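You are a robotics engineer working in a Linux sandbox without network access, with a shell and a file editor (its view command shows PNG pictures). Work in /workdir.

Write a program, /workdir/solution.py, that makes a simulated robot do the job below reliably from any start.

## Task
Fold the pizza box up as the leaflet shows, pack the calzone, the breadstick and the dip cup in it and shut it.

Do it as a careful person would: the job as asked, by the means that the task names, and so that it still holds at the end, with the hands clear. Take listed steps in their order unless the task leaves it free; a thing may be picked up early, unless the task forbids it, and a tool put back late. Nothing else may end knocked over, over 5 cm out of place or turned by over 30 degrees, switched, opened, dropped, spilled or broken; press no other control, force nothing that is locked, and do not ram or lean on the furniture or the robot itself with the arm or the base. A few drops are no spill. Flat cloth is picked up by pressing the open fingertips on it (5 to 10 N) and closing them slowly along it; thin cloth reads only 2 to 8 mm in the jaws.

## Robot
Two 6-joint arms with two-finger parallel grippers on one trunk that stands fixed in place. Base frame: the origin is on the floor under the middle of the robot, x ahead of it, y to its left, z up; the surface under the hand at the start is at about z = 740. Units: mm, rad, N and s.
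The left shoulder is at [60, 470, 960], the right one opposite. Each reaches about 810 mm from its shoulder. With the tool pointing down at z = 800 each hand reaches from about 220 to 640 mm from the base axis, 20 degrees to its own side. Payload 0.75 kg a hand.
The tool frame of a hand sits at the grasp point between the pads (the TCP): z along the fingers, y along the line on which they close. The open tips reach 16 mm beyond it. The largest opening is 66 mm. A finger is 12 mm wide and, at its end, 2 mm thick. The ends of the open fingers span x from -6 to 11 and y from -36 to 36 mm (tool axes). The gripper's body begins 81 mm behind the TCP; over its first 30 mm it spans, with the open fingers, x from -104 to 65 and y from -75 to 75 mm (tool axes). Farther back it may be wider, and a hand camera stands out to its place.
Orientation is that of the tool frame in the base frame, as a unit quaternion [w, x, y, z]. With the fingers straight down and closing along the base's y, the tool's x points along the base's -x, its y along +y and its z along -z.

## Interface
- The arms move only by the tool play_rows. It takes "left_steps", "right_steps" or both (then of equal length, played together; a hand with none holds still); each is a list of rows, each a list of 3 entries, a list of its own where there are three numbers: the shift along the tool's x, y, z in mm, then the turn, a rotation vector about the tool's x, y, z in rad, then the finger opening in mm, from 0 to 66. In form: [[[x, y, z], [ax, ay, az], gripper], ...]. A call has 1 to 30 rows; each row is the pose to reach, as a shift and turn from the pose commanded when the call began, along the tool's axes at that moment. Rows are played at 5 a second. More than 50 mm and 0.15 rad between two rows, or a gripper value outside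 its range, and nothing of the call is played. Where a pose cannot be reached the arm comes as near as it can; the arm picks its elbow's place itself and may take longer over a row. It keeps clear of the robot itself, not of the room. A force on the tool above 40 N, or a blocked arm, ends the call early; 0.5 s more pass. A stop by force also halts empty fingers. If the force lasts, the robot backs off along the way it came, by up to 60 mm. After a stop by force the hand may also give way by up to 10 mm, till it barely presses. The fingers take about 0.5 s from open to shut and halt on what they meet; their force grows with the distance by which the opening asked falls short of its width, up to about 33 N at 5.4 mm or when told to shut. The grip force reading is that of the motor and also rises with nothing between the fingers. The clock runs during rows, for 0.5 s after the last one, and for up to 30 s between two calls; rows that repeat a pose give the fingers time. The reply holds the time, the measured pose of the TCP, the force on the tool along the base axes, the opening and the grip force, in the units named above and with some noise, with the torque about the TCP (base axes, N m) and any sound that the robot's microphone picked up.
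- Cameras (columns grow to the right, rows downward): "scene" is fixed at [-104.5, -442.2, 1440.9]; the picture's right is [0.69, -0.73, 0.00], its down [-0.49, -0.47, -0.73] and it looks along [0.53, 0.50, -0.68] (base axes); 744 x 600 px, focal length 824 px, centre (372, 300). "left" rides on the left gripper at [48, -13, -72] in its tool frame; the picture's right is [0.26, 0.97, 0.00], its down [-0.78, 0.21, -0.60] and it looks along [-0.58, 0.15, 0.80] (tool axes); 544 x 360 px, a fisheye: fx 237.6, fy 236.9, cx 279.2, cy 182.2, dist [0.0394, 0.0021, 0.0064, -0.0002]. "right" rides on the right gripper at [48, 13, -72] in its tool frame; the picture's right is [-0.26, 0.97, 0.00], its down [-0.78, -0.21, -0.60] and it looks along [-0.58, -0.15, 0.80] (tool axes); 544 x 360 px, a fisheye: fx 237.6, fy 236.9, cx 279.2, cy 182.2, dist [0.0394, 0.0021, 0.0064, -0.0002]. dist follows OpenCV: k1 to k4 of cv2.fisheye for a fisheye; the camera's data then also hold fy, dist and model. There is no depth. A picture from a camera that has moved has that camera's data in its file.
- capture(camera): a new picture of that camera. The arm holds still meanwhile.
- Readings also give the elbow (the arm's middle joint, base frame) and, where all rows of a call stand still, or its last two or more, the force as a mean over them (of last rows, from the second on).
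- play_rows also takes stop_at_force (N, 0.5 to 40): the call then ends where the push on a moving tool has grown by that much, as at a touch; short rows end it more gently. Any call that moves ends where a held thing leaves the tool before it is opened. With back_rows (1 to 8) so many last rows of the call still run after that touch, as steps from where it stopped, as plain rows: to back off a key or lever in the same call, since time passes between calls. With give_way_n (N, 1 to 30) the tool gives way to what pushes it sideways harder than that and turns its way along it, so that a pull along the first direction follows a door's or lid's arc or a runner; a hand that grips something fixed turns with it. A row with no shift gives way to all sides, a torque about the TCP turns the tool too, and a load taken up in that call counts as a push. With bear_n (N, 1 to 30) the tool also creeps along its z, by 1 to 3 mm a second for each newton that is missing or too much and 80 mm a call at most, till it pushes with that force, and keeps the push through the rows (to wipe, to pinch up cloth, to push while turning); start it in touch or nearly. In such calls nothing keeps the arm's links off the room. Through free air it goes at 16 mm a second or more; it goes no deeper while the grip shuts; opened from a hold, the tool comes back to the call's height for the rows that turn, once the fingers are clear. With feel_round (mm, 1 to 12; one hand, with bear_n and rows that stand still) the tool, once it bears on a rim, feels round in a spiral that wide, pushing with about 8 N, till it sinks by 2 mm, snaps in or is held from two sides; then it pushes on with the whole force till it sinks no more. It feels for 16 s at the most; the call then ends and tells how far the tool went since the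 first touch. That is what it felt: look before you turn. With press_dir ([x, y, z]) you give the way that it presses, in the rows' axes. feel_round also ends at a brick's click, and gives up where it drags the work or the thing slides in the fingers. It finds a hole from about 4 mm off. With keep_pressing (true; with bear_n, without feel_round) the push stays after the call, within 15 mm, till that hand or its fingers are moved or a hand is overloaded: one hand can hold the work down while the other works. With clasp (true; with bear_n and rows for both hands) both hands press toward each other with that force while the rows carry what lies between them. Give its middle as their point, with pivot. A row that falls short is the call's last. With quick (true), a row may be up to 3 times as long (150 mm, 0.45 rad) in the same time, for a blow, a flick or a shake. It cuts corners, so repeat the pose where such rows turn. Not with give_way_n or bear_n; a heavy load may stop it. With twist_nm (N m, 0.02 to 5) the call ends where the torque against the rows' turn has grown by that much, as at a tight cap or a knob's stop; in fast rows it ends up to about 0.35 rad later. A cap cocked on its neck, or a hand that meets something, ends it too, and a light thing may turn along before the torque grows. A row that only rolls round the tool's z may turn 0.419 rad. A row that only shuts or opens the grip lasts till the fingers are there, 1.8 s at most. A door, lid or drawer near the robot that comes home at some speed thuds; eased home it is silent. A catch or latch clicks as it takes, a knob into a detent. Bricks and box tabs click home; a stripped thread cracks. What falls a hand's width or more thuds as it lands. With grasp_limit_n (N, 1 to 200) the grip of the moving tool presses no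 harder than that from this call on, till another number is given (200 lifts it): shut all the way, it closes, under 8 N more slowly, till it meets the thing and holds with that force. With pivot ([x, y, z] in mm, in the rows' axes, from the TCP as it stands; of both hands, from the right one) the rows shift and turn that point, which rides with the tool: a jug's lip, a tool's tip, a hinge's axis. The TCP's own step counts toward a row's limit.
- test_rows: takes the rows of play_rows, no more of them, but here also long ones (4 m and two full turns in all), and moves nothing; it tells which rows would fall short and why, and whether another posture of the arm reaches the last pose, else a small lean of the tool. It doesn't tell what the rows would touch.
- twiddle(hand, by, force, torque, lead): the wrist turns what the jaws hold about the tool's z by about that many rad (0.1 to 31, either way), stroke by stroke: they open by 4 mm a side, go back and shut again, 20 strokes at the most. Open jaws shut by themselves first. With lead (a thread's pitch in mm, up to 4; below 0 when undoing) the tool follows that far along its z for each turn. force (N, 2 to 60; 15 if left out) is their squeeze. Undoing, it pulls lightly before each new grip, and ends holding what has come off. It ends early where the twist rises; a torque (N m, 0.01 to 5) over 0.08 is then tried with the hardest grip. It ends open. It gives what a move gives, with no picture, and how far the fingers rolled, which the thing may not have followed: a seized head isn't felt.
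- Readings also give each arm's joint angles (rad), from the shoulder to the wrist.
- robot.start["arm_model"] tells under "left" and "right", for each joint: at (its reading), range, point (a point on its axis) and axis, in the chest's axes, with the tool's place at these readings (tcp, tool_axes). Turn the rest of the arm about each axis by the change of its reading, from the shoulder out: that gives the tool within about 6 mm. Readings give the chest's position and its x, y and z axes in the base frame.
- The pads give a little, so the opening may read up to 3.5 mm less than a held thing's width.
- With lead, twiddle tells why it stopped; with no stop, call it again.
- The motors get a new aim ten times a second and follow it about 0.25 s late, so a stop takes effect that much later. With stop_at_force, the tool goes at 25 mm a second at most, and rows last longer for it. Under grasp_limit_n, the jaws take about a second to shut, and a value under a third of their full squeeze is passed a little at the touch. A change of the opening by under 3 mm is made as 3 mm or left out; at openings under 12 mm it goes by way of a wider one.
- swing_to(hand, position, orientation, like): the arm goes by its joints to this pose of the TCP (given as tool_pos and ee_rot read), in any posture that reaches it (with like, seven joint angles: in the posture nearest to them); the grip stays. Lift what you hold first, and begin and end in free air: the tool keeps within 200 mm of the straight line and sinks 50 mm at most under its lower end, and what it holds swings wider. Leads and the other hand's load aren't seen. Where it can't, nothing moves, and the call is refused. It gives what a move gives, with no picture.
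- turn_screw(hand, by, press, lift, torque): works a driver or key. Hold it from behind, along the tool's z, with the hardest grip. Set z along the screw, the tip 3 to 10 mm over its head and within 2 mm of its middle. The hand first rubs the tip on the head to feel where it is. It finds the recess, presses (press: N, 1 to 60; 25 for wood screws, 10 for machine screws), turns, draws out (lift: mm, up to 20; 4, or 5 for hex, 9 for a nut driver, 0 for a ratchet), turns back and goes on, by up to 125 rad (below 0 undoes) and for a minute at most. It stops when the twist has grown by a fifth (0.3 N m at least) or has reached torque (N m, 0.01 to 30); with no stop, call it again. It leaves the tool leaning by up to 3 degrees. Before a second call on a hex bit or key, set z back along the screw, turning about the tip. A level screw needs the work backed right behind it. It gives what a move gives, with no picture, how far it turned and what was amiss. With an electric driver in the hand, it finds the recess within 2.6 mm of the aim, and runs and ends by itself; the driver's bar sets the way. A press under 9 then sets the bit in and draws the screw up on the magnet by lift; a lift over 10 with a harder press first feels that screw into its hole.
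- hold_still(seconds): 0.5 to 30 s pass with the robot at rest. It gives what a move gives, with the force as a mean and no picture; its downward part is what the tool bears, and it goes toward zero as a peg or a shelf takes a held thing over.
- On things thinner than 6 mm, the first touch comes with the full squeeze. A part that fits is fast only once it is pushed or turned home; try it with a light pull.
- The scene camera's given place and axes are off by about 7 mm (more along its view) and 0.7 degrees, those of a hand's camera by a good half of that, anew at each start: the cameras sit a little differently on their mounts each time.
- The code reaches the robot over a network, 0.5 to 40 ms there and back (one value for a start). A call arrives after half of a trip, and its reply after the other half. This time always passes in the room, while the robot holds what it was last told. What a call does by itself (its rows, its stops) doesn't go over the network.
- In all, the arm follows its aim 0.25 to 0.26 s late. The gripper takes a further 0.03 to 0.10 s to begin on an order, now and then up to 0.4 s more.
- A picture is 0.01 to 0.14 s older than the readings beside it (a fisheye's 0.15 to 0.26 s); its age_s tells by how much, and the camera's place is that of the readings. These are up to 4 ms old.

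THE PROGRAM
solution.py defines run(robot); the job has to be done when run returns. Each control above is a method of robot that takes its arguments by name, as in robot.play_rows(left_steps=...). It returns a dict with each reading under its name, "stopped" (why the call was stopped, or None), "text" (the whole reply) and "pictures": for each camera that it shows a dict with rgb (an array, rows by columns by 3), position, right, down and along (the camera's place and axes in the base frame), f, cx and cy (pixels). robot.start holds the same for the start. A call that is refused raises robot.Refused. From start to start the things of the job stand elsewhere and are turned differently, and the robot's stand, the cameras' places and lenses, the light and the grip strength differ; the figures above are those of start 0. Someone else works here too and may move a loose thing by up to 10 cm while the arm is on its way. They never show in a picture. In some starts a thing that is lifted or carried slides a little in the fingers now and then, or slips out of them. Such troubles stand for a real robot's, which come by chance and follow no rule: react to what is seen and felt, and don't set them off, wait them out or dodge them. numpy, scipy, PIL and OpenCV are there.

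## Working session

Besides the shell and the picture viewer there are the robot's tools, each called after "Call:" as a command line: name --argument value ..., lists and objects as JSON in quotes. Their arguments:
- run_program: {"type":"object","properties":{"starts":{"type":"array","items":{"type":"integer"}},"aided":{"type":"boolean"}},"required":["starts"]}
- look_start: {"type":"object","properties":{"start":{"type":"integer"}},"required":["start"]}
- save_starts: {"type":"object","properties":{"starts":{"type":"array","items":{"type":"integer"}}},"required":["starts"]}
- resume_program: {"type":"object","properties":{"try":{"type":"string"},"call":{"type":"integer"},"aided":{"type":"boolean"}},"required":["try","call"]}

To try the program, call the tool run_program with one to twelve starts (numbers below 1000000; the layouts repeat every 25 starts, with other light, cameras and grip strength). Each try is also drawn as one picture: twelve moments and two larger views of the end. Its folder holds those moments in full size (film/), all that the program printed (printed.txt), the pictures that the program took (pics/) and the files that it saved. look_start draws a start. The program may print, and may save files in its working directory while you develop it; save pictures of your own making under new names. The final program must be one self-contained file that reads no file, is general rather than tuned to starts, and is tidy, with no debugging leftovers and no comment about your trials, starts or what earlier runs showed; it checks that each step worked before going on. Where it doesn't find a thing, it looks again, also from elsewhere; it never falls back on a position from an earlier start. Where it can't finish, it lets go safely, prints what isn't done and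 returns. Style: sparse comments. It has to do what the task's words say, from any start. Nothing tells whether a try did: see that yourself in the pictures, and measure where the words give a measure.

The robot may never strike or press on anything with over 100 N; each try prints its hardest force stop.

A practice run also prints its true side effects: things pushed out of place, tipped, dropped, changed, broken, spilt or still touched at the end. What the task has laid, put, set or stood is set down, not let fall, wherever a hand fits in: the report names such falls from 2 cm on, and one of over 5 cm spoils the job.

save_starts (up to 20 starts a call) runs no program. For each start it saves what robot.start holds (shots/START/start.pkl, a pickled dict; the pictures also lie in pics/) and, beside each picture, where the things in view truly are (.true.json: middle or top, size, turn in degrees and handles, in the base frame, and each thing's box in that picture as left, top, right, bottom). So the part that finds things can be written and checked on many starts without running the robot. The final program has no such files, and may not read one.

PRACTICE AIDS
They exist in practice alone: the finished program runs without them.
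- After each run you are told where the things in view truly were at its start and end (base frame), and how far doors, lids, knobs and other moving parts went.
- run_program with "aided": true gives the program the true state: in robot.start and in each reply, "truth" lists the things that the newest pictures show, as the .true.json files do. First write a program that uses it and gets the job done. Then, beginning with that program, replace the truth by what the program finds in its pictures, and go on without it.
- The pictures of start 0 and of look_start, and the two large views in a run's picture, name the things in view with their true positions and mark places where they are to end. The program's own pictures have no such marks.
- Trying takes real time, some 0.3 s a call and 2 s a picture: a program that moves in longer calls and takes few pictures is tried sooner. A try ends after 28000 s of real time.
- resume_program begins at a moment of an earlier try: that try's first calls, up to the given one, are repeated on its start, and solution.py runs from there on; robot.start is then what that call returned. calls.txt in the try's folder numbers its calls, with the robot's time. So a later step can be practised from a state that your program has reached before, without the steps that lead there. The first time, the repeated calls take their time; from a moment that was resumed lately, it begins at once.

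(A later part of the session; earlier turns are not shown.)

```bash
cd /workdir && cat src/job.py src/dev2.py && cat mk.sh lg.sh
```

```text
TRAY = ["near side", "far side", *FRONT_EARS, *DOUBLE_WALL]


class Job(Hands):
    """The leaflet's steps, each repeated until a look shows that it worked."""

    def __init__(self, robot):
        super().__init__(robot)
        self.ideal = None

    def back_off(self):
        """Let go with both hands and draw the fingers out along their own length."""
        for arm in sorted((self.left, self.right), key=lambda arm: np.any(arm.step.push)):
            if arm.at[2, 3] > TABLE + 170 and not np.any(arm.step.push):
                continue
            step = Step(arm.at, min(66, arm.width + 14))
            self.play({arm: [Step(arm.at, arm.width)] + [step] * 2}, grasp_limit_n=200)
            way = [step.moved(-s * step.T[:3, 2] + Z * s / 8) for s in np.arange(15, 121, 15)]
            while way and self.merit(arm, [step] + way, list(PANELS), NOTHING) < -1:
                way.pop()
            if way:
                self.play({arm: arm.line(way)})

    def until(self, what, done, act, look, tries=5):
        ideal = self.ideal
        for _ in range(tries):
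            if done():
                break
            try:
                self.settle(30)
                act()
            except Stuck as trouble:
                self.back_off()
                if isinstance(trouble, NoWay):
                    self.make_way(trouble.possible)
            look()
        self.ideal = ideal
        if not done():
            raise Stuck(f"could not {what}")

    def places(self):
        """Where the box would stand on the table and clear of other things, the nearest to the ideal place first."""
        points = apply(inv(self.box.place), each(self.box.rim_frames(), RIM))
        points = points[points[:, 2] < 40, :2][::2]
        if self.box.angles["front"] + self.box.angles["top"] < 20:
            points = np.vstack([points, [(-30, -212), (0, -212)]])
        ideal = np.array([max(self.ideal[0], self.edge + 98), self.ideal[1]])
        spots = ideal + np.mgrid[-80:41:10, -60:121:5].reshape(2, -1).T
        spots = spots[spots[:, 0] >= max(self.edge + 98, 290)]
        room = cKDTree(self.things[:, :2]).query(spots[:, None] + points, distance_upper_bound=14)[0].min(1)
        spots = spots[room >= min(14, room.max())]
        return [pose([*spot, TABLE]) for spot in sorted(spots, key=lambda spot: np.linalg.norm(spot - ideal))]

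    def make_way(self, possible):
        """Slide the box to a place at which a piece of work is within reach."""
        box, tried = self.box, []
        for place in self.places():
            if len(tried) < 30 and all(gap(place, other)[0] > 15 for other in tried):
                tried.append(place)
                self.box = Box(place, box.angles)
                found, self.box = possible(), box
                if found:
                    self.ideal = place[:2, 3]
                    return self.settle(5)

    def settle(self, tolerance=12):
        """Bring the box to its work place."""
        L, R = self.left, self.right
        for passes in range(7):
            goal = self.places()[0]
            shift, angle = gap(self.box.place, goal)
            if shift < tolerance + 2 * passes and deg(angle) < 0.3 * (tolerance + 2 * passes) or self.box.angles["lid"] > 45:
                return
            goals = [blend(self.box.place, goal, share) for share in (1, 0.5, 0.25)]
            drags = [(self.drag, place, (R, L)) for place in goals]
            drags.insert(1 if shift > tolerance else 3, (self.drag, pose(goal[:3, 3], self.box.place[:3, :3]), (L,)))
            carries = [(self.carry, place, arm, name) for place in goals for arm in (L, R)
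                       for name in ("near side", "far side") if self.box.angles[name] > 80]
            for move, *how in carries + drags:
                try:
                    move(*how)
                except NoWay:
                    continue
                except Stuck:
                    self.back_off()
                break
            self.inspect(L)

    def bend(self, name, least, act, also=(), tries=5):
        def look():
            self.inspect(self.left, {name: 40} | dict(also))

        self.until(f"fold the {name}", lambda: self.box.angles[name] >= least, act, look, tries)

    def side_walls(self):
        self.settle()
        for name in ("near side", "far side"):
            self.bend(name, 28, lambda: self.pinch(self.left, name, 0, 82), tries=10)
        for name in ("near side", "far side"):
            ears = {ear: 25 for ear in CREASES if PANELS[ear].parent == name}
            self.bend(name, 84, lambda: self.sweep(self.left, name, 165, 10, 13, FRONT_SPOTS), ears)

    def ears(self):
        for name in ("near back ear", "far back ear", "near front ear", "far front ear"):
            self.bend(name, 72, lambda: self.turn_ear(self.left, name), {PANELS[name].parent: 6})

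    def front_wall(self):
        self.bend("front", 25, lambda: self.raise_front(self.right), {"top": 15, "inner": 12, "near side": 6})

    def inner_wall(self):
        def clicked():
            return self.clicks >= before + 2

        def look():
            self.inspect(self.right, {} if clicked() else {"front": 35, "top": 20, "inner": 35})

        def press():
            if pressed and not clicked():
                self.roll(self.right)
            self.go(self.right, *self.press_front(self.right, 0, 25, (0, 8, 16, 24)))
            pressed.append(True)

        self.until("crease the wall's top", lambda: self.box.angles["top"] + self.box.angles["inner"] > 42,
                   lambda: self.crease_top(self.right), lambda: self.inspect(self.left, {"front": 15, "top": 25}))
        self.ideal = (385, 100 - max(0, self.edge - 287))
        before, pressed = self.clicks, []
        self.settle()
        self.until("roll the inner wall over", lambda: clicked() or self.box.angles["front"] > 78, lambda: self.roll(self.right), look, 6)
        self.fixed = {name: 90 for name in TRAY}
        self.expect(self.fixed)
        self.until("lock the inner wall", lambda: pressed and clicked(), press, look, 5)

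    def wings_and_flap(self):
        self.settle()
        for name, middle in (("near wing", 245), ("far wing", 245), ("flap", 0)):
            self.bend(name, 54, lambda: self.pinch(self.left, name, middle, 115), tries=10)
        for name in ("near wing", "far wing"):
            self.bend(name, 86, lambda: self.sweep(self.left, name, 178, 225, 10, WING_SPOTS))

    def back_wall(self):
        self.bend("back", 6, lambda: self.lift_lid(self.left), {"back": 15, "lid": 12})
        self.bend("back", 27, lambda: self.raise_back(self.left), {"back": 25, "lid": 20, "flap": 8})

    def seek_food(self, food):
        """Look over the board and the box until all three things are seen."""
        found = {}
        self.let_go(self.right)
        self.park(self.left)
        board = self.things[np.abs(self.things[:, 1] + 180) < 200]
        board = board[board[:, 0] < self.behind + 200]
        places = [item.foot for item in food.values()] or [np.median(board, 0) if len(board) else np.array([450, -200, TABLE])]
        places += [self.box.place[:3, 3], *[np.array([x, y, TABLE]) for y in (-200, 0, -330) for x in (400, 600)]]
        for place in places:
            if any(np.linalg.norm(place - item.foot) < 40 for item in found.values()):
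                continue
            points = place + np.mgrid[-120:121:60, -50:51:50, 0:1].reshape(3, -1).T
            found = self.find_food(self.view(self.right, points, place + Z * 270)) | found
            if len(found) == len(FOOD):
                return found
        raise Stuck("cannot see the " + " and the ".join(name for name in FOOD if name not in found))

    def pack(self):
        food = {}

        def look():
            food.update(self.seek_food(food))

        def inside(name):
            item = food[name]
            along = turn(Z * rad(item.heading))[:, 0] * (item.size[0] - item.size[1]) / 2
            ends = apply(inv(self.box.place), [item.foot + along, item.foot - along])[:, :2]
            return name in self.packed and np.abs(ends).max() + item.size[1] / 2 < 80

        self.settle()
        look()
        for name in [*FOOD, *FOOD]:
            self.until(f"pack the {name}", lambda: inside(name), lambda: self.put_in(self.right, name, food), look, 8)

    def close(self):
        def lid():
            return self.box.angles["back"] + self.box.angles["lid"]

        def look():
            self.park(self.right)
            self.inspect(self.left, {"back": 6, "lid": 25, "flap": 8}, 220)

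        self.inspect(self.left, {"back": 12, "lid": 12})
        self.until("shut the lid", lambda: lid() > 175, lambda: self.shut() if lid() < 150 else self.press_lid(), look)

    def begin(self):
        self.calibrate()
        self.ideal = (385, 215)
        self.behind = max(385, self.edge + 98) + 175


STEPS = [(Job.begin, "finding the box"), (Job.side_walls, "the side walls"), (Job.ears, "the ears"),
         (Job.front_wall, "the front wall"), (Job.inner_wall, "the inner wall"), (Job.wings_and_flap, "the wings and the flap"),
         (Job.back_wall, "the back wall"), (Job.pack, "packing the food"), (Job.close, "shutting the lid")]
import pickle, sys, time
np.set_printoptions(suppress=True, precision=1, linewidth=200)
TRUE_NAMES = {"front wall": "front", "wall top": "top", "inner wall": "inner", "back wall": "back", "lid flap": "flap"}
SHORT = {name: "".join(w[0] for w in name.split()) if " " in name else name[:2] for name in CREASES}


class Dev:
    """Logging and comparison with the truth; not part of the final program."""

    def __init__(self, robot):
        self.T, self._old, self.views, self.calls, self.t0 = {}, {}, [], 0, time.time()
        self.file = open("log.txt", "w", buffering=1)
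        super().__init__(robot)
        self.note(robot.start); self.changes()

    def say(self, *a):
        print(*a, file=self.file)

    def note(self, r):
        self.T.update({t["name"].replace("pizza box", "").strip(): t for t in r.get("truth", [])})

    def true_box(self):
        b = self.T.get("")
        if b is None: return self.box
        return Box(pose([b["centre"][0], b["centre"][1], 740], turn(Z * rad(b["yaw"]))),
                   {TRUE_NAMES.get(n, n).replace("left", "near").replace("right", "far").replace("lid wing", "wing"): t["now"] for n, t in self.T.items() if "now" in t})

    def changes(self):
        if "" not in self.T: return ""
        b = self.true_box()
        now = {"@": f"{b.place[0, 3]:.0f},{b.place[1, 3]:.0f},{b.yaw:.0f}" + (f" tilt{self.T['']['tilt']}" if self.T[""]["tilt"] else "")} | {SHORT[n]: f"{a + 0:.0f}".replace("-0", "0") for n, a in b.angles.items() if n != "base"}
        for n in ("calzone", "breadstick", "dip cup", "serving board"):
            if n in self.T: now[n[:3]] = str([int(v) for v in self.T[n]["centre"]] + [int(self.T[n]["yaw"]), int(self.T[n]["tilt"])]).replace(" ", "")
        old, self._old = self._old, now
        return " ".join(f"{k}={v}" for k, v in now.items() if old.get(k, "0") != v)

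    def where(self):
        f, names = sys._getframe(2), []
        while f and len(names) < 1:
            if f.f_code.co_name not in ("go", "do", "grip", "play", "rise", "take", "where", "snap", "view", "travel", "approach", "track", "<lambda>", "recover", "anchor"): names.append(f"{f.f_code.co_name}:{f.f_lineno}")
            f = f.f_back
        return "<".join(names)

    def take(self, r):
        super().take(r)
        self.note(r); self.calls += 1
        if r["stopped"]: self.say("  STOP", self.where(), str(r["stopped"])[:110], self.left.force.round(), self.right.force.round())
        odd = {key: v for key, v in r.items() if "reach" in key or "hear" in key}
        if odd: self.say("  ODD", str(odd)[:160])

    def play(self, plans, **k):
        ok = super().play(plans, **k)
        if sys._getframe(1).f_code.co_name != "travel":
            self.say(f"  {self.calls} {self.where()}", *[f"{h.name[0].upper()} e{(apply(h.at, h.step.point) - apply(h.step.T, h.step.point)).round().astype(int).tolist()} F{h.force.round().astype(int).tolist()} w{h.width:.1f}/{h.squeeze:.0f}".replace(", ", ",") for h in plans], self.changes())
        return ok

    def go(self, arm, *goals, **k):
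        if sys._getframe(1).f_code.co_name in globals().get("SPLIT", ()):
            for goal in goals: super().go(arm, goal, **k)
        else: super().go(arm, *goals, **k)

    def snap(self, arm):
        if self.calls > globals().get("MAXCALL", 9999): raise SystemExit
        r = self.robot.capture(camera=arm.name); self.note(r); self.calls += 1
        v = View(r["pictures"][arm.name], arm, self.other(arm))
        o = self.other(arm)
        v.log = dict(call=self.calls, where=self.where(), hand=arm.name, lens=v.lens | {"rgb": cv2.imencode(".png", v.lens["rgb"])[1]},
                     arms={h.name: dict(q=h.q, raw=h.raw, width=h.width, offset=h.offset, mount=h.mount) for h in (arm, o)},
                     box=(self.box.place, dict(self.box.angles)), true=(self.true_box().place, self.true_box().angles), T=dict(self.T), fixed=dict(self.fixed), tracks=[])
        with open("views.pkl", "ab") as f: pickle.dump(v.log, f)
        return v

    def compare(self, box, names=()):
        t = self.true_box()
        return f"d={(box.place[:2, 3] - t.place[:2, 3]).round().astype(int).tolist()} {box.yaw - t.yaw:.0f} ".replace(", ", ",") + " ".join(f"{SHORT[n]}={box.angles[n]:.0f}/{t.angles[n]:.0f}" for n in CREASES if n in names or abs(box.angles[n] - t.angles[n]) > 7)

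    def track(self, views, creases={}, shift=4, yaw=1.5):
        fit, view = super().track(views, creases, shift, yaw), views[-1]
        with open("views.pkl", "ab") as f: pickle.dump(dict(track=(self.calls, creases, shift, yaw)), f)
        self.say(f"{self.calls} {self.where()} {view.arm.name[0]} {fit.hits}/{fit.shown} s{100 * fit.stray:.0f}", self.compare(fit.box, [n for n in creases if creases[n] > 10]))
        return fit

    def adjust(self, sights):
        m = super().adjust(sights)
        self.last_adjust = f"{len(sights)} misfit {m:.1f} " + self.compare(self.box)
        self.say(self.calls, "cal", sights[-1][0].arm.name[0], sights[-1][1].hits, self.last_adjust)
        return m

    def calibrate(self):
        super().calibrate()
        for h in (self.left, self.right): self.say(h.name, (h.offset * 100).round(1).tolist(), h.mount[:3].round(1).tolist(), deg(h.mount[3:]).round(1).tolist())
        self.say("edge", self.edge)
        pickle.dump(self.bare, open("bare.pkl", "wb"))
        print("cal", self.last_adjust, "edge", self.edge)

    def find_food(self, view, *a):
        found = super().find_food(view, *a)
        self.say(self.calls, "food", *[f"{n[:3]} d={(it.foot - [*self.T[n]['centre'][:2], self.T[n]['foot_top_z'][0]]).round(1).tolist()} h={(it.heading - self.T[n]['yaw'] + 90) % 180 - 90:.0f} m{it.misfit:.2f}" if n in self.T else n for n, it in found.items()])
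        return found

    def until(self, what, done, act, look, tries=5):
        def logged():
            if self.calls > globals().get("MAXCALL", 9999): raise SystemExit
            self.say("==", what, "call", self.calls, "t", int(time.time() - self.t0))
            self.save()
            try:
                act()
            except Stuck as e:
                self.say("!!", type(e).__name__, e); print("!!", self.calls, what, e)
                raise
        super().until(what, done, logged, look, tries)

    def drag(self, goal, *a):
        self.say("== drag to", goal[:2, 3].round(), "call", self.calls)
        try:
            super().drag(goal, *a)
        except Stuck as e:
            self.say("!!", type(e).__name__, e)
            raise

    def carry(self, goal, *a):
        self.say("== carry to", goal[:2, 3].round(), a[0].name, a[1], "call", self.calls)
        try:
            super().carry(goal, *a)
        except Stuck as e:
            self.say("!!", type(e).__name__, e)
            raise

    KEEP = "packed bare edge things loose fixed card_yellow ideal behind clicks calls T".split()

    def save(self):
        state = {k: getattr(self, k) for k in self.KEEP} | {"box": (self.box.place, self.box.angles)}
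        for h in (self.left, self.right):
            state[h.name] = {k: v for k, v in vars(h).items() if k not in ("chain", "step")} | {"step": vars(h.step) | {"box": None}}
        with open("states.pkl", "ab") as f: pickle.dump(state, f)

    def restore(self, state):
        for k in self.KEEP: setattr(self, k, state.get(k, {}))
        self.seen = self.box = Box(*state["box"])
        for h in (self.left, self.right):
            vars(h).update({k: v for k, v in state[h.name].items() if k != "step"}); h.step = Step(**state[h.name]["step"])


class G(Dev, Job):
    pass


def run(robot, state=None, first=0, last=99):
    if "RESUME" in globals():
        import base64, zlib
        state, first = pickle.loads(zlib.decompress(base64.b64decode(RESUME[0]))), RESUME[1]
        robot.start.setdefault("pictures", {})
        for h in ("left", "right"): robot.start["pictures"].setdefault(h, {"position": np.zeros(3)})
    g = G(robot)
    import cProfile; prof = cProfile.Profile()
    if "PROFILE" in globals(): prof.enable()
    if state: g.restore(state); g.changes()
    try:
        for i, (step, what) in list(enumerate(STEPS))[first:globals().get("LAST", 99)]:
            g.say("######", i, what, "call", g.calls)
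            if i: g.save()
            step(g)
        print("ALL DONE")
    except (Stuck, SystemExit) as e:
        print("STUCK in", what, e); g.say("STUCK", e)
    g._old = {}
    if "PROFILE" in globals(): prof.disable(); prof.dump_stats("prof.out")
    print(g.calls, "calls", int(time.time() - g.t0), "s", g.changes())
#!/bin/bash
# ./mk.sh [LAST=n] [run call step]  -> dev build, optionally resuming
cd /workdir; for f in kin2 box2 arm view eyes ops job dev2; do cat src/$f.py; echo; echo; done > solution.py
if [[ $1 == LAST=* ]]; then echo $1 >> solution.py; shift; fi
if [ -n "$1" ]; then python3 - "$@" >> solution.py <<'P'
import sys,pickle,zlib,base64
run,call,step=sys.argv[1],int(sys.argv[2]),int(sys.argv[3])
f=open(f'/workdir/runs/{run}/states.pkl','rb')
while True:
    s=pickle.load(f)
    if s['calls']==call: break
print('RESUME=',repr((base64.b64encode(zlib.compress(pickle.dumps(s))).decode(),step)))
P
fi
python3 -m py_compile solution.py
#!/bin/bash
# ./lg.sh [run] : compact log
cd /workdir; d=${1:-$(ls -d runs/* | tail -1 | xargs basename)}; cut -c1-${W:-170} runs/$d/log.txt | grep -vE "^[0-9]+ cal " | sed -E 's/([a-z_]+):[0-9]+/\1/'
```

```bash
cd /workdir && cat src/kin2.py src/box2.py src/arm.py
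```

```text
from collections import namedtuple

import numpy as np
import cv2
from scipy.optimize import least_squares
from scipy.spatial import cKDTree
from scipy.spatial.distance import cdist
from scipy.spatial.transform import Rotation

X, Y, Z = np.eye(3)
rad, deg = np.radians, np.degrees


def unit(v):
    v = np.asarray(v, float)
    return v / np.linalg.norm(v)


def turn(vector):
    return cv2.Rodrigues(np.asarray(vector, float))[0]


def turn_of(R):
    return Rotation.from_matrix(R).as_rotvec()


def cross(a, b):
    return np.array([a[1] * b[2] - a[2] * b[1], a[2] * b[0] - a[0] * b[2], a[0] * b[1] - a[1] * b[0]])


def pose(p=(0, 0, 0), R=None):
    T = np.eye(4)
    T[:3, 3] = p
    if R is not None:
        T[:3, :3] = R
    return T


def inv(T):
    return pose(-T[:3, :3].T @ T[:3, 3], T[:3, :3].T)


def apply(T, points):
    return np.asarray(points, float) @ T[:3, :3].T + T[:3, 3]


def about(point, axis, angle):
    R = turn(np.asarray(axis, float) * angle)
    return pose(np.asarray(point, float) - R @ point, R)


def axes(z, y):
    z = unit(z)
    y = unit(y - z * np.dot(y, z))
    return np.column_stack([cross(y, z), y, z])


def blend(A, B, s):
    R = A[:3, :3] @ turn(s * turn_of(A[:3, :3].T @ B[:3, :3]))
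    return pose(A[:3, 3] + s * (B[:3, 3] - A[:3, 3]), R)


def gap(A, B):
    return np.linalg.norm(A[:3, 3] - B[:3, 3]), np.linalg.norm(turn_of(A[:3, :3].T @ B[:3, :3]))


class Chain:
    """Kinematics of one arm, from the robot's arm model."""

    def __init__(self, model, chest):
        used = [i for i, a in enumerate(model["axis"]) if np.linalg.norm(a) > 0.5]
        self.used = used
        self.limits = np.array(model["range"])[used]
        point = np.array(model["point"])[used] + chest
        axis = np.array(model["axis"])[used]
        self.shoulder = point[1]
        self.upper = np.linalg.norm(point[2] - point[1])
        self.fore = np.linalg.norm(point[4] - point[2])
        self.hand = np.linalg.norm(np.array(model["tcp"]) + chest - point[4])
        self.bend = np.arccos((point[2] - point[1])[2] / self.upper) - model["at"][1]
        self.sign = np.sign(axis[0][2])

    def links(self, q):
        """Elbow, wrist, tool pose and the joints' axes."""
        R0 = turn(Z * self.sign * q[0])
        elbow = self.shoulder + R0 @ turn(Y * (q[1] + self.bend)) @ Z * self.upper
        R2 = R0 @ turn(Y * (q[1] + q[2]))
        wrist = elbow + R2[:, 2] * self.fore
        R3 = R2 @ turn(Z * self.sign * q[3])
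        R = R3 @ turn(Y * q[4]) @ turn(Z * self.sign * q[5])
        axis = [Z * self.sign, R0[:, 1], R0[:, 1], R2[:, 2] * self.sign, R3[:, 1], R[:, 2] * self.sign]
        return elbow, wrist, pose(wrist + R[:, 2] * self.hand, R), np.array(axis)

    def tool(self, q):
        return self.links(q)[2]

    def jacobian(self, q):
        elbow, wrist, T, axis = self.links(q)
        point = np.array([self.shoulder, self.shoulder, elbow, wrist, wrist, wrist])
        return np.vstack([np.cross(axis, T[:3, 3] - point).T, axis.T])

    def solve(self, T):
        """The elbow-up joint angles that reach T, or None."""
        d = T[:3, 3] - T[:3, 2] * self.hand - self.shoulder
        reach = np.linalg.norm(d)
        if not 150 < reach < self.upper + self.fore - 1:
            return None
        heading = np.arctan2(d[1], d[0])
        lean = np.arccos(d[2] / reach)
        a = np.arccos((self.upper ** 2 + reach ** 2 - self.fore ** 2) / (2 * self.upper * reach))
        b = np.arccos((self.fore ** 2 + reach ** 2 - self.upper ** 2) / (2 * self.fore * reach))
        W = (turn(Z * heading) @ turn(Y * (lean + b))).T @ T[:3, :3]
        return np.array([self.sign * heading, lean - a - self.bend, a + b + self.bend,
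                         self.sign * np.arctan2(W[1, 2], W[0, 2]),
                         np.arccos(np.clip(W[2, 2], -1, 1)),
                         self.sign * np.arctan2(W[2, 1], -W[2, 0])])
TABLE = 740.0
CARD = 3.0


def mirrored(half):
    return half + [(-x, y) for x, y in half[::-1]]


def blank():
    """Each panel's parent, outward direction, crease distance and outline on the flat blank."""
    panels = {
        "base": (None, (0, 0), 0, mirrored([(86.5, -91.5), (86.5, 91.5)])),
        "front": ("base", (0, -1), 91.5, mirrored([(86.5, -142.6), (86.5, -91.5)])),
        "top": ("front", (0, -1), 142.6, mirrored([(83.8, -149.4), (83.8, -142.6)])),
        "inner": ("top", (0, -1), 149.4, mirrored([(80.8, -198.7), (83.8, -149.4)])),
        "back": ("base", (0, 1), 91.5, mirrored([(86.5, 91.5), (86.5, 142.8)])),
        "lid": ("back", (0, 1), 142.8, mirrored([(82, 142.8), (82, 316.2)])),
        "flap": ("lid", (0, 1), 316.2, mirrored([(77.4, 316.2), (65.5, 358.4)])),
    }
    for s, n in ((-1, "near "), (1, "far ")):
        for name, parent, out, crease, outline in (
            ("side", "base", (s, 0), 86.5, [(86.5, -88.2), (137.6, -88.2), (137.6, 88.2), (86.5, 88.2)]),
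            ("front ear", n + "side", (0, -1), 88.2,
             [(88.5, -148), (125.7, -148), (135.7, -128.2), (135.7, -88.2), (88.5, -88.2)]),
            ("back ear", n + "side", (0, 1), 88.2,
             [(88.5, 88.2), (135.7, 88.2), (135.7, 126.8), (125.7, 146.6), (88.5, 146.6)]),
            ("wing", "lid", (s, 0), 82,
             [(82, 147), (94.6, 152.6), (105.9, 163.4), (115.7, 178.2), (125.1, 196.6), (125.1, 292.3), (82, 309.4)]),
        ):
            panels[n + name] = (parent, out, crease, [(s * x, y) for x, y in outline[::s]])
    return {name: Panel(*p) for name, p in panels.items()}


class Panel:
    def __init__(self, parent, out, crease, outline):
        self.parent = parent
        self.out = np.array([*out, 0.0])
        self.along = np.cross(self.out, Z)
        self.hinge = self.out * crease + Z * CARD / 2
        self.outline = np.array(outline, float)
        self.span = (self.outline @ self.out[:2]).max() - crease
        self.length = np.ptp(self.outline @ self.along[:2])
        edge = np.roll(self.outline, -1, 0) - self.outline
        self.normals = edge[:, ::-1] * [1, -1] / np.linalg.norm(edge, axis=1)[:, None]
        self.reach = np.sum(self.normals * self.outline, 1)
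        rim = [np.linspace(a, a + e, int(np.linalg.norm(e) / 9) + 1, endpoint=False) for a, e in zip(self.outline, edge)]
        grid = np.mgrid[-140:140:20, -200:360:20].reshape(2, -1).T
        self.rim = np.insert(np.vstack(rim), 2, CARD / 2, 1)
        self.cloud = np.insert(np.vstack([*rim, grid[self.covers(grid, -5)]]), 2, CARD / 2, 1)

    def point(self, across, radius, height=0.0):
        """A point of the flat blank: along the crease (as x or y), out from it and above the underside."""
        return np.abs(self.along) * across + self.hinge + self.out * radius + Z * (height - CARD / 2)

    def covers(self, points, margin=0.0):
        return np.all(points[..., :2] @ self.normals.T - self.reach < margin, -1)


PANELS = blank()
CREASES = list(PANELS)[1:]
RIM = np.vstack([panel.rim for panel in PANELS.values()])
RIM_STEP = np.vstack([np.roll(panel.rim, -1, 0) - panel.rim for panel in PANELS.values()])
RIM_PANEL = np.concatenate([[i] * len(panel.rim) for i, panel in enumerate(PANELS.values())])


class Box:
    def __init__(self, place, angles=None):
        self.place = place
        self.angles = {name: 0.0 for name in PANELS} | (angles or {})
        self.frames, self.cloud = {}, None

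    def bent(self, angles):
        return Box(self.place, self.angles | angles)

    def varied(self, x):
        """Shifted (mm) and turned (degrees) in its own axes, and with each crease bent further."""
        angles = {name: max(self.angles[name] + a, -80 if name.endswith("ear") else -5) for name, a in zip(CREASES, x[6:])}
        return Box(self.place @ pose(x[:3], turn(rad(x[3:6]))), angles)

    def on_table(self):
        return Box(pose([*self.place[:2, 3], TABLE], turn(Z * rad(self.yaw))), self.angles)

    @property
    def yaw(self):
        return deg(np.arctan2(self.place[1, 0], self.place[0, 0]))

    def rim_frames(self):
        return np.array([self.frame(name) for name in PANELS])[RIM_PANEL]

    def frame(self, name):
        """From the flat blank to the room, for one panel."""
        panel = PANELS[name]
        if panel.parent is None:
            return self.place
        if name not in self.frames:
            self.frames[name] = self.frame(panel.parent) @ about(panel.hinge, panel.along, rad(self.angles[name]))
        return self.frames[name]

    def raised(self):
        """Points on the panels that stand off the table, and the panel of each."""
        if self.cloud is None:
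            points = np.vstack([apply(self.frame(name), panel.cloud) for name, panel in PANELS.items()])
            names = np.concatenate([[name] * len(panel.cloud) for name, panel in PANELS.items()])
            high = points[:, 2] > TABLE + 8
            self.cloud = points[high], names[high]
        return self.cloud


def finger_points(width):
    """Points on the edges of both fingers, in the tool frame."""
    s = np.arange(0, 60, 1.5)
    return np.vstack([np.column_stack([x, side * (width / 2 + y), 16 - s])
                      for x in (-3.5 - 0.28 * s, 8.5 + 0.17 * s) for y in (0.1 * s, 2 + 0.38 * s) for side in (-1, 1)])


def against(box, name, across, radius, R, width=0, torque=0.0, drop=0.0):
    """The step in which the fingers touch a panel's outer face, with their tips near the given spot."""
    panel, F = PANELS[name], box.frame(name)
    back = -F[:3, 2]
    if back[2] < 0:
        back = unit(back * [1, 1, 0])
    spot = apply(F, panel.point(across, radius))
    spot[2] = max(spot[2] - drop, TABLE + 5)
    T = pose(spot - R @ tip_corner(R, F[:3, 2], width), R)
    points = finger_points(width)
    flat, way = apply(inv(F) @ T, points), F[:3, :3].T @ back
    shift = flat[:, 2] / -way[2]
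    flat += shift[:, None] * way
    shift -= 1000 * ~panel.covers(flat, 0.5)
    weight = np.exp((shift - shift.max()) / 0.5)
    weight /= weight.sum()
    T[:3, 3] += back * (shift.max() if shift.max() > -500 else 0)
    lever = max((weight @ flat - panel.hinge) @ panel.out, 20)
    push = F[:3, 2] * [1, 1, np.interp(F[2, 2], [-0.75, -0.3, 0, 0.1], [2.4, 1, 1, 0.55])]
    return Step(T, width, push / (push @ F[:3, 2]) * torque / lever, weight @ points, box)


def beside(step, name, margin):
    """The step drawn back from a panel's outer face, so far that the fingers can rise past it."""
    F = step.box.frame(name)
    back = unit(-F[:3, 2] * [1, 1, 0])
    panel, fingers = apply(F, PANELS[name].cloud), apply(step.T, finger_points(step.width))
    near = (cdist(panel @ cross(back, Z)[:, None], fingers @ cross(back, Z)[:, None]) < 12) & (panel[:, 2:] > fingers[:, 2] - 4)
    overlap = (panel @ back)[:, None] - fingers @ back
    return step.moved(back * (overlap[near].max(initial=0) + margin))
STIFFNESS = np.array([75, 300, 310, 58, 115, 12]) * 1000
TIP = np.array([2.5, 0, 16])
PLATFORM = (175, 833)
BODY = np.array([(0, -52, -97, 27), (0, 52, -97, 27), (0, -18, -103, 32), (0, 18, -103, 32), (-79, 0, -105, 29),
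                 (-45, 0, -115, 26), (48, 0, -82, 22), (0, 0, -135, 38), (0, 0, -168, 36), (0, 0, -200, 38)], float)
NOTHING = np.zeros((1, 3)), np.zeros(1)
KNUCKLES = np.array([14, 26, 40, 56, 74])


class Stuck(Exception):
    """The work cannot go on from here."""


class Again(Stuck):
    """This attempt went wrong; look, and make another."""


class NoWay(Stuck):
    """A piece of work is out of reach; possible() tells whether it still is with the box elsewhere."""

    def __init__(self, text, possible):
        super().__init__(text)
        self.possible = possible


class Step:
    """A tool pose with its opening, the force to exert at a point of the tool, and the box's shape by then."""

    def __init__(self, T, width, push=(0, 0, 0), point=TIP, box=None):
        self.T, self.width, self.box = T, width, box
        self.push, self.point = np.array(push, float), np.array(point, float)

    def toward(self, other, s):
        point = self.point + s * (other.point - self.point)
        T = blend(self.T @ pose(self.point), other.T @ pose(other.point), s) @ pose(-point)
        return Step(T, self.width + s * (other.width - self.width), self.push + s * (other.push - self.push), point)

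    def moved(self, shift=(0, 0, 0), width=None, push=(0, 0, 0)):
        return Step(pose(shift) @ self.T, self.width if width is None else width, push, self.point, self.box)


def finger(p, R, width, side=0, push=(0, 0, 0), order=None):
    """The step that puts one fingertip (or the middle between them) at p."""
    point = TIP + Y * side * width / 2
    return Step(pose(p - R @ point, R), width if order is None else order, push, point)


def tip_corner(R, direction, width):
    """The point of the fingertips that is foremost in a direction."""
    return TIP + np.clip(8 * direction @ R, -1, 1) * [6, width / 2 + 2, 0]


def corner(p, R, width, push=(0, 0, 0)):
    """The step that puts the lowest corner of the fingertips at p."""
    point = tip_corner(R, -Z, width)
    return Step(pose(p - R @ point, R), width, push, point)


def leaning(heading, tilt, roll=0):
    """Tool axes with the wrist leaning toward a heading; the jaws are level at roll 0 and 180."""
    d = np.array([np.cos(rad(heading)), np.sin(rad(heading)), 0])
    return axes(-Z * np.cos(rad(tilt)) - d * np.sin(rad(tilt)), cross(d, Z)) @ turn(Z * rad(roll))


class Arm:
    def __init__(self, start, name):
        self.name = name
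        self.chain = Chain(start["arm_model"][name], np.array(start["chest position"]))
        self.offset, self.mount = np.zeros(6), np.zeros(6)
        self.low = np.maximum(self.chain.limits[:, 0], [-9, -9, 0.3, -9, 0.2, -9])
        self.high = np.minimum(self.chain.limits[:, 1], [9, 9, 2.6, 9, 2.1, 9])
        self.read(start)
        self.eye = apply(inv(self.raw), start["pictures"][name]["position"])
        self.sync()

    def read(self, reply):
        w, x, y, z = reply[self.name + "_ee_rot"]
        self.joints = list(reply[self.name + "_joint angles"])
        self.q = np.array(self.joints)[self.chain.used]
        self.raw = pose(reply[self.name + "_tool_pos"], Rotation.from_quat([x, y, z, w]).as_matrix())
        self.force = np.array(reply[self.name + "_wrist_force"])
        self.width = reply[self.name + "_width"]
        self.squeeze = reply[self.name + "_gripper_force"]

    @property
    def at(self):
        return self.chain.tool(self.q + self.offset) @ inv(self.chain.tool(self.q)) @ self.raw

    def correct(self, offset, mount):
        self.aim, self.strain = self.aim + offset - self.offset, self.strain + offset - self.offset
        self.offset, self.mount = offset, mount
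        self.step = Step(self.chain.tool(self.aim), self.step.width)

    def sync(self):
        self.step = Step(self.at, self.width)
        self.aim = self.strain = self.q + self.offset
        self.side = np.zeros(6)
        self.command, self.anchored = self.raw, False

    def room(self, q):
        """How far the joints are from their limits."""
        return min((q - self.offset - self.low).min(), (self.high - q + self.offset).min())

    def balls(self, q, width):
        """Spheres that cover the fingers, the hand and the arm."""
        elbow, wrist, T, _ = self.chain.links(q)
        s = np.r_[KNUCKLES, KNUCKLES]
        side = np.repeat([-1, 1], len(KNUCKLES))
        fingers = np.column_stack([2.5 - 0.055 * s, side * (width / 2 + 0.2 * s), 16 - s, 4.5 + 0.19 * s])
        hand = np.vstack([fingers, BODY])
        links = [a + (b - a) * k for a, b in ((wrist, elbow), (elbow, self.chain.shoulder)) for k in np.arange(1, 7) / 6]
        return np.vstack([apply(T, hand[:, :3]), links]), np.r_[hand[:, 3], np.full(len(links), 42)]

    def lead(self, step):
        """The pose to command so that the soft arm ends in the step, with its force."""
        q = self.chain.solve(step.T)
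        if q is None or np.abs(q - self.aim).max() > 0.9:
            raise Stuck(f"the {self.name} arm cannot reach {step.T[:3, 3].round()}")
        elbow, wrist, T, axis = self.chain.links(q)
        pivot = np.array([self.chain.shoulder] * 2 + [elbow] + [wrist] * 3)
        bend = np.cross(apply(T, step.point) - pivot, step.push)
        bend = np.sum(axis * bend, 1) / STIFFNESS
        load = np.sum(axis * np.cross(wrist + 90 * T[:3, 2] - pivot, -Z), 1) / 1000
        strain = q + 0.05 * bend
        self.side = np.clip(self.side + (strain - self.strain) / 0.001, -1, 1)
        self.aim, self.step, self.strain = q, step, strain
        sag = load * [0, 0.041, 0.027, 0.11, 0.04, 0]
        rub = np.array([0.0016, 0.004 + 0.021 * abs(load[1]), 0.007, 0.0036, 0.0037, 0.0035])
        rub *= np.where(self.side * bend < 0, np.maximum(0, 1 - np.abs(bend) / rub), 1)
        return self.chain.tool(q - self.offset - sag + bend + rub * self.side)

    def line(self, goals, pace=25, angle=0.1):
        a, steps = self.step, []
        for b in goals:
            d, t = gap(a.T, b.T)
            n = int(max(d / pace, t / angle, np.linalg.norm(b.push - a.push) / 6)) + 1
            steps += [a.toward(b, (i + 1) / n) for i in range(n)]
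            a = b
        return steps


class Rig:
    """Moves both arms, clear of each other and of the room."""

    def __init__(self, robot):
        self.robot = robot
        self.left, self.right = Arm(robot.start, "left"), Arm(robot.start, "right")
        self.box = None
        self.behind = 560
        self.loose, self.packed = np.empty((0, 4)), {}
        self.clicks = 0

    def other(self, arm):
        return self.right if arm is self.left else self.left

    def take(self, reply):
        self.left.read(reply)
        self.right.read(reply)
        self.clicks += str(reply.get("heard", "")).count("click")

    def anchor(self, arm):
        """Make the commanded pose known again; rows are counted from it."""
        command = arm.lead(arm.step)
        x, y, z, w = Rotation.from_matrix(command[:3, :3]).as_quat()
        try:
            reply = self.robot.swing_to(hand=arm.name, position=command[:3, 3].tolist(), orientation=[w, x, y, z], like=arm.joints)
        except self.robot.Refused:
            return
        self.take(reply)
        if reply["stopped"]:
            arm.sync()
        else:
            arm.command, arm.anchored = command, True

    def recover(self, moved):
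        """A stop lets both arms go slack: anchor them, and bring an arm that stood still back to its work."""
        kept = {arm: arm.step for arm in (self.left, self.right) if arm not in moved}
        for arm in (self.left, self.right):
            arm.sync()
        for arm in (self.left, self.right):
            self.anchor(arm)
        for arm, step in kept.items():
            if np.any(step.push):
                self.play({arm: arm.line([step.moved(), step], 5)}, again=False)

    def play(self, plans, again=True, **options):
        """Play steps on one or both arms; False if that was cut short."""
        rows, last = [], {arm: arm.command for arm in plans}
        for j in range(max(map(len, plans.values()))):
            steps = {arm: plan[min(j, len(plan) - 1)] for arm, plan in plans.items()}
            poses = {arm: arm.lead(step) for arm, step in steps.items()}
            n = int(max(np.max(np.array(gap(last[arm], poses[arm])) / (48, 0.145)) for arm in plans)) + 1
            rows += [{arm: (blend(last[arm], poses[arm], (i + 1) / n), steps[arm].width) for arm in plans} for i in range(n)]
            last = poses
        for i in range(0, len(rows), 30):
            part, call = rows[i:i + 30], {}
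            for arm in plans:
                moves = [(inv(arm.command) @ row[arm][0], row[arm][1]) for row in part]
                call[arm.name + "_steps"] = [[D[:3, 3].tolist(), turn_of(D[:3, :3]).tolist(), float(np.clip(width, 0, 66))]
                                             for D, width in moves]
                arm.command = part[-1][arm][0]
            reply = self.robot.play_rows(**call, **options)
            self.take(reply)
            if reply["stopped"] or any("out of reach" in key for key in reply):
                self.recover(plans if again else (self.left, self.right))
                return False
        return True

    def do(self, plans, **options):
        if not self.play(plans, **options):
            raise Again("a move was cut short")

    def go(self, arm, *goals, pace=25, angle=0.1, **options):
        self.do({arm: arm.line(goals, pace, angle)}, **options)

    def grip(self, arm, width, rows=2, **options):
        self.do({arm: [arm.step.moved(width=width, push=arm.step.push)] * rows}, **options)

    @staticmethod
    def apart(a, b):
        return (cdist(a[0], b[0]) - a[1][:, None] - b[1]).min() - 10

    def clearance(self, arm, q, width, box=None, touch=(), beside=None):
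        """The least room to spare around the arm, in mm; the fingers may touch the named panels."""
        centre, radius = arm.balls(q, width)
        n = 2 * len(KNUCKLES)
        x, z = centre[:, 0], centre[:, 2]
        out = np.column_stack([x - PLATFORM[0], z - PLATFORM[1]])
        platform = np.linalg.norm(np.maximum(out, 0), axis=1) + np.minimum(out.max(1), 0)
        leaflet = (self.behind + 0.75 * (z - TABLE) - x) * 0.8
        leaflet += np.maximum(0, -80 - centre[:, 1]) * 3
        room = [(platform - radius).min() - 4, (leaflet - radius).min(), (z - radius)[n:].min() - TABLE - 8]
        room.append((np.linalg.norm(centre - arm.chain.shoulder, axis=1) - radius)[:n + len(BODY)].min() - 130)
        if beside is None:
            beside = self.other(arm).balls(self.other(arm).aim, self.other(arm).step.width)
        room.append(self.apart((centre, radius), beside))
        box = box or self.box
        for balls in [self.loose] + [np.c_[apply(box.place, balls[:, :3]), balls[:, 3]] for balls in self.packed.values()]:
            room.append((cdist(centre, balls[:, :3]) - radius[:, None] - balls[:, 3]).min(initial=99) - 4)
        if box is not None and len(box.raised()[0]):
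            points, names = box.raised()
            apart = cdist(centre[:n + len(BODY)], points) - radius[:n + len(BODY), None]
            apart[n:] -= 5
            apart[:n, np.isin(names, touch)] = np.inf
            room.append(apart.min())
        return min(room)

    def merit(self, arm, steps, touch=(), beside=None):
        """How comfortably the arm can go through the steps; below zero it cannot."""
        merit, last = 1.0, None
        for step in steps:
            q = arm.chain.solve(step.T)
            if q is None or last is not None and np.abs(q - last).max() > 2:
                return -9
            merit, last = min(merit, (arm.room(q) - 0.03) / 0.15), q
            if merit < 0:
                return merit - 1
        for step in steps:
            merit = min(merit, self.clearance(arm, arm.chain.solve(step.T), step.width, step.box, touch, beside) / 15)
            if merit < -1:
                break
        return merit

    def choose(self, arm, ways, steps_of, touch=(), beside=None):
        """Of (cost, way) pairs, the way with the best merit for its cost; None if none is possible."""
        best, found = -np.inf, None
        for cost, way in sorted(ways, key=lambda pair: pair[0]):
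            if 1 - cost <= best:
                break
            merit = self.merit(arm, steps_of(way), touch, beside)
            if merit >= 0 and merit - cost > best:
                best, found = merit - cost, way
        return found

    def route(self, arm, goal, width):
        """Joint postures that lead to the goal through free air."""
        def between(a, b, fine=1.0):
            n = int(np.abs((b - a) / [0.045, 0.045, 0.045, 0.09, 0.09, 0.11]).max() * fine) + 1
            return [a + (b - a) * (i + 1) / n for i in range(n)]

        def free(a, b):
            return all(self.clearance(arm, q, width) >= least and arm.chain.tool(q)[2, 3] > floor for q in between(a, b, 0.8))

        start = arm.aim
        least = min(10, self.clearance(arm, start, width) - 2, self.clearance(arm, goal, width) - 2)
        floor = min(TABLE + 70, arm.chain.tool(start)[2, 3] - 4, arm.chain.tool(goal)[2, 3] - 4)
        if free(start, goal):
            return between(start, goal)
        random = np.random.default_rng(0)
        for spread in np.linspace(0.1, 1, 150):
            lift = spread * random.normal([-0.3, -0.5, 0.1, 0, 0, 0], [0.3, 0.25, 0.25, 0.3, 0.3, 0.3])
            share = random.uniform(0, 0.5)
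            a, b = (np.clip(start + (goal - start) * s + lift, arm.low + 0.15, arm.high - 0.15) for s in (share, 1 - share))
            if free(start, a) and free(b, goal) and free(a, b):
                return between(start, a) + between(a, b) + between(b, goal)
        raise Stuck(f"the {self.name} arm finds no free way")

    def park(self, arm):
        self.travel(arm, Step(pose([330, 440 * np.sign(arm.chain.shoulder[1]), 960], axes(-Z, Y)), 40))

    def travel(self, arm, goal):
        q = arm.chain.solve(goal.T)
        if q is None:
            raise Stuck(f"the {arm.name} arm cannot reach {goal.T[:3, 3].round()}")
        other = self.other(arm)
        if self.apart(arm.balls(q, goal.width), other.balls(other.aim, other.step.width)) < 0 and not np.any(other.step.push):
            self.park(other)
        for _ in range(3):
            if not arm.anchored:
                self.anchor(arm)
            path = self.route(arm, q, max(goal.width, arm.step.width))
            steps = [Step(arm.chain.tool(p), goal.width) for p in [arm.aim, *path, q]]
            if self.play({arm: steps}) and arm.anchored:
                arm.step = goal
                return
        raise Stuck(f"the {arm.name} arm is held up on its way")
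```

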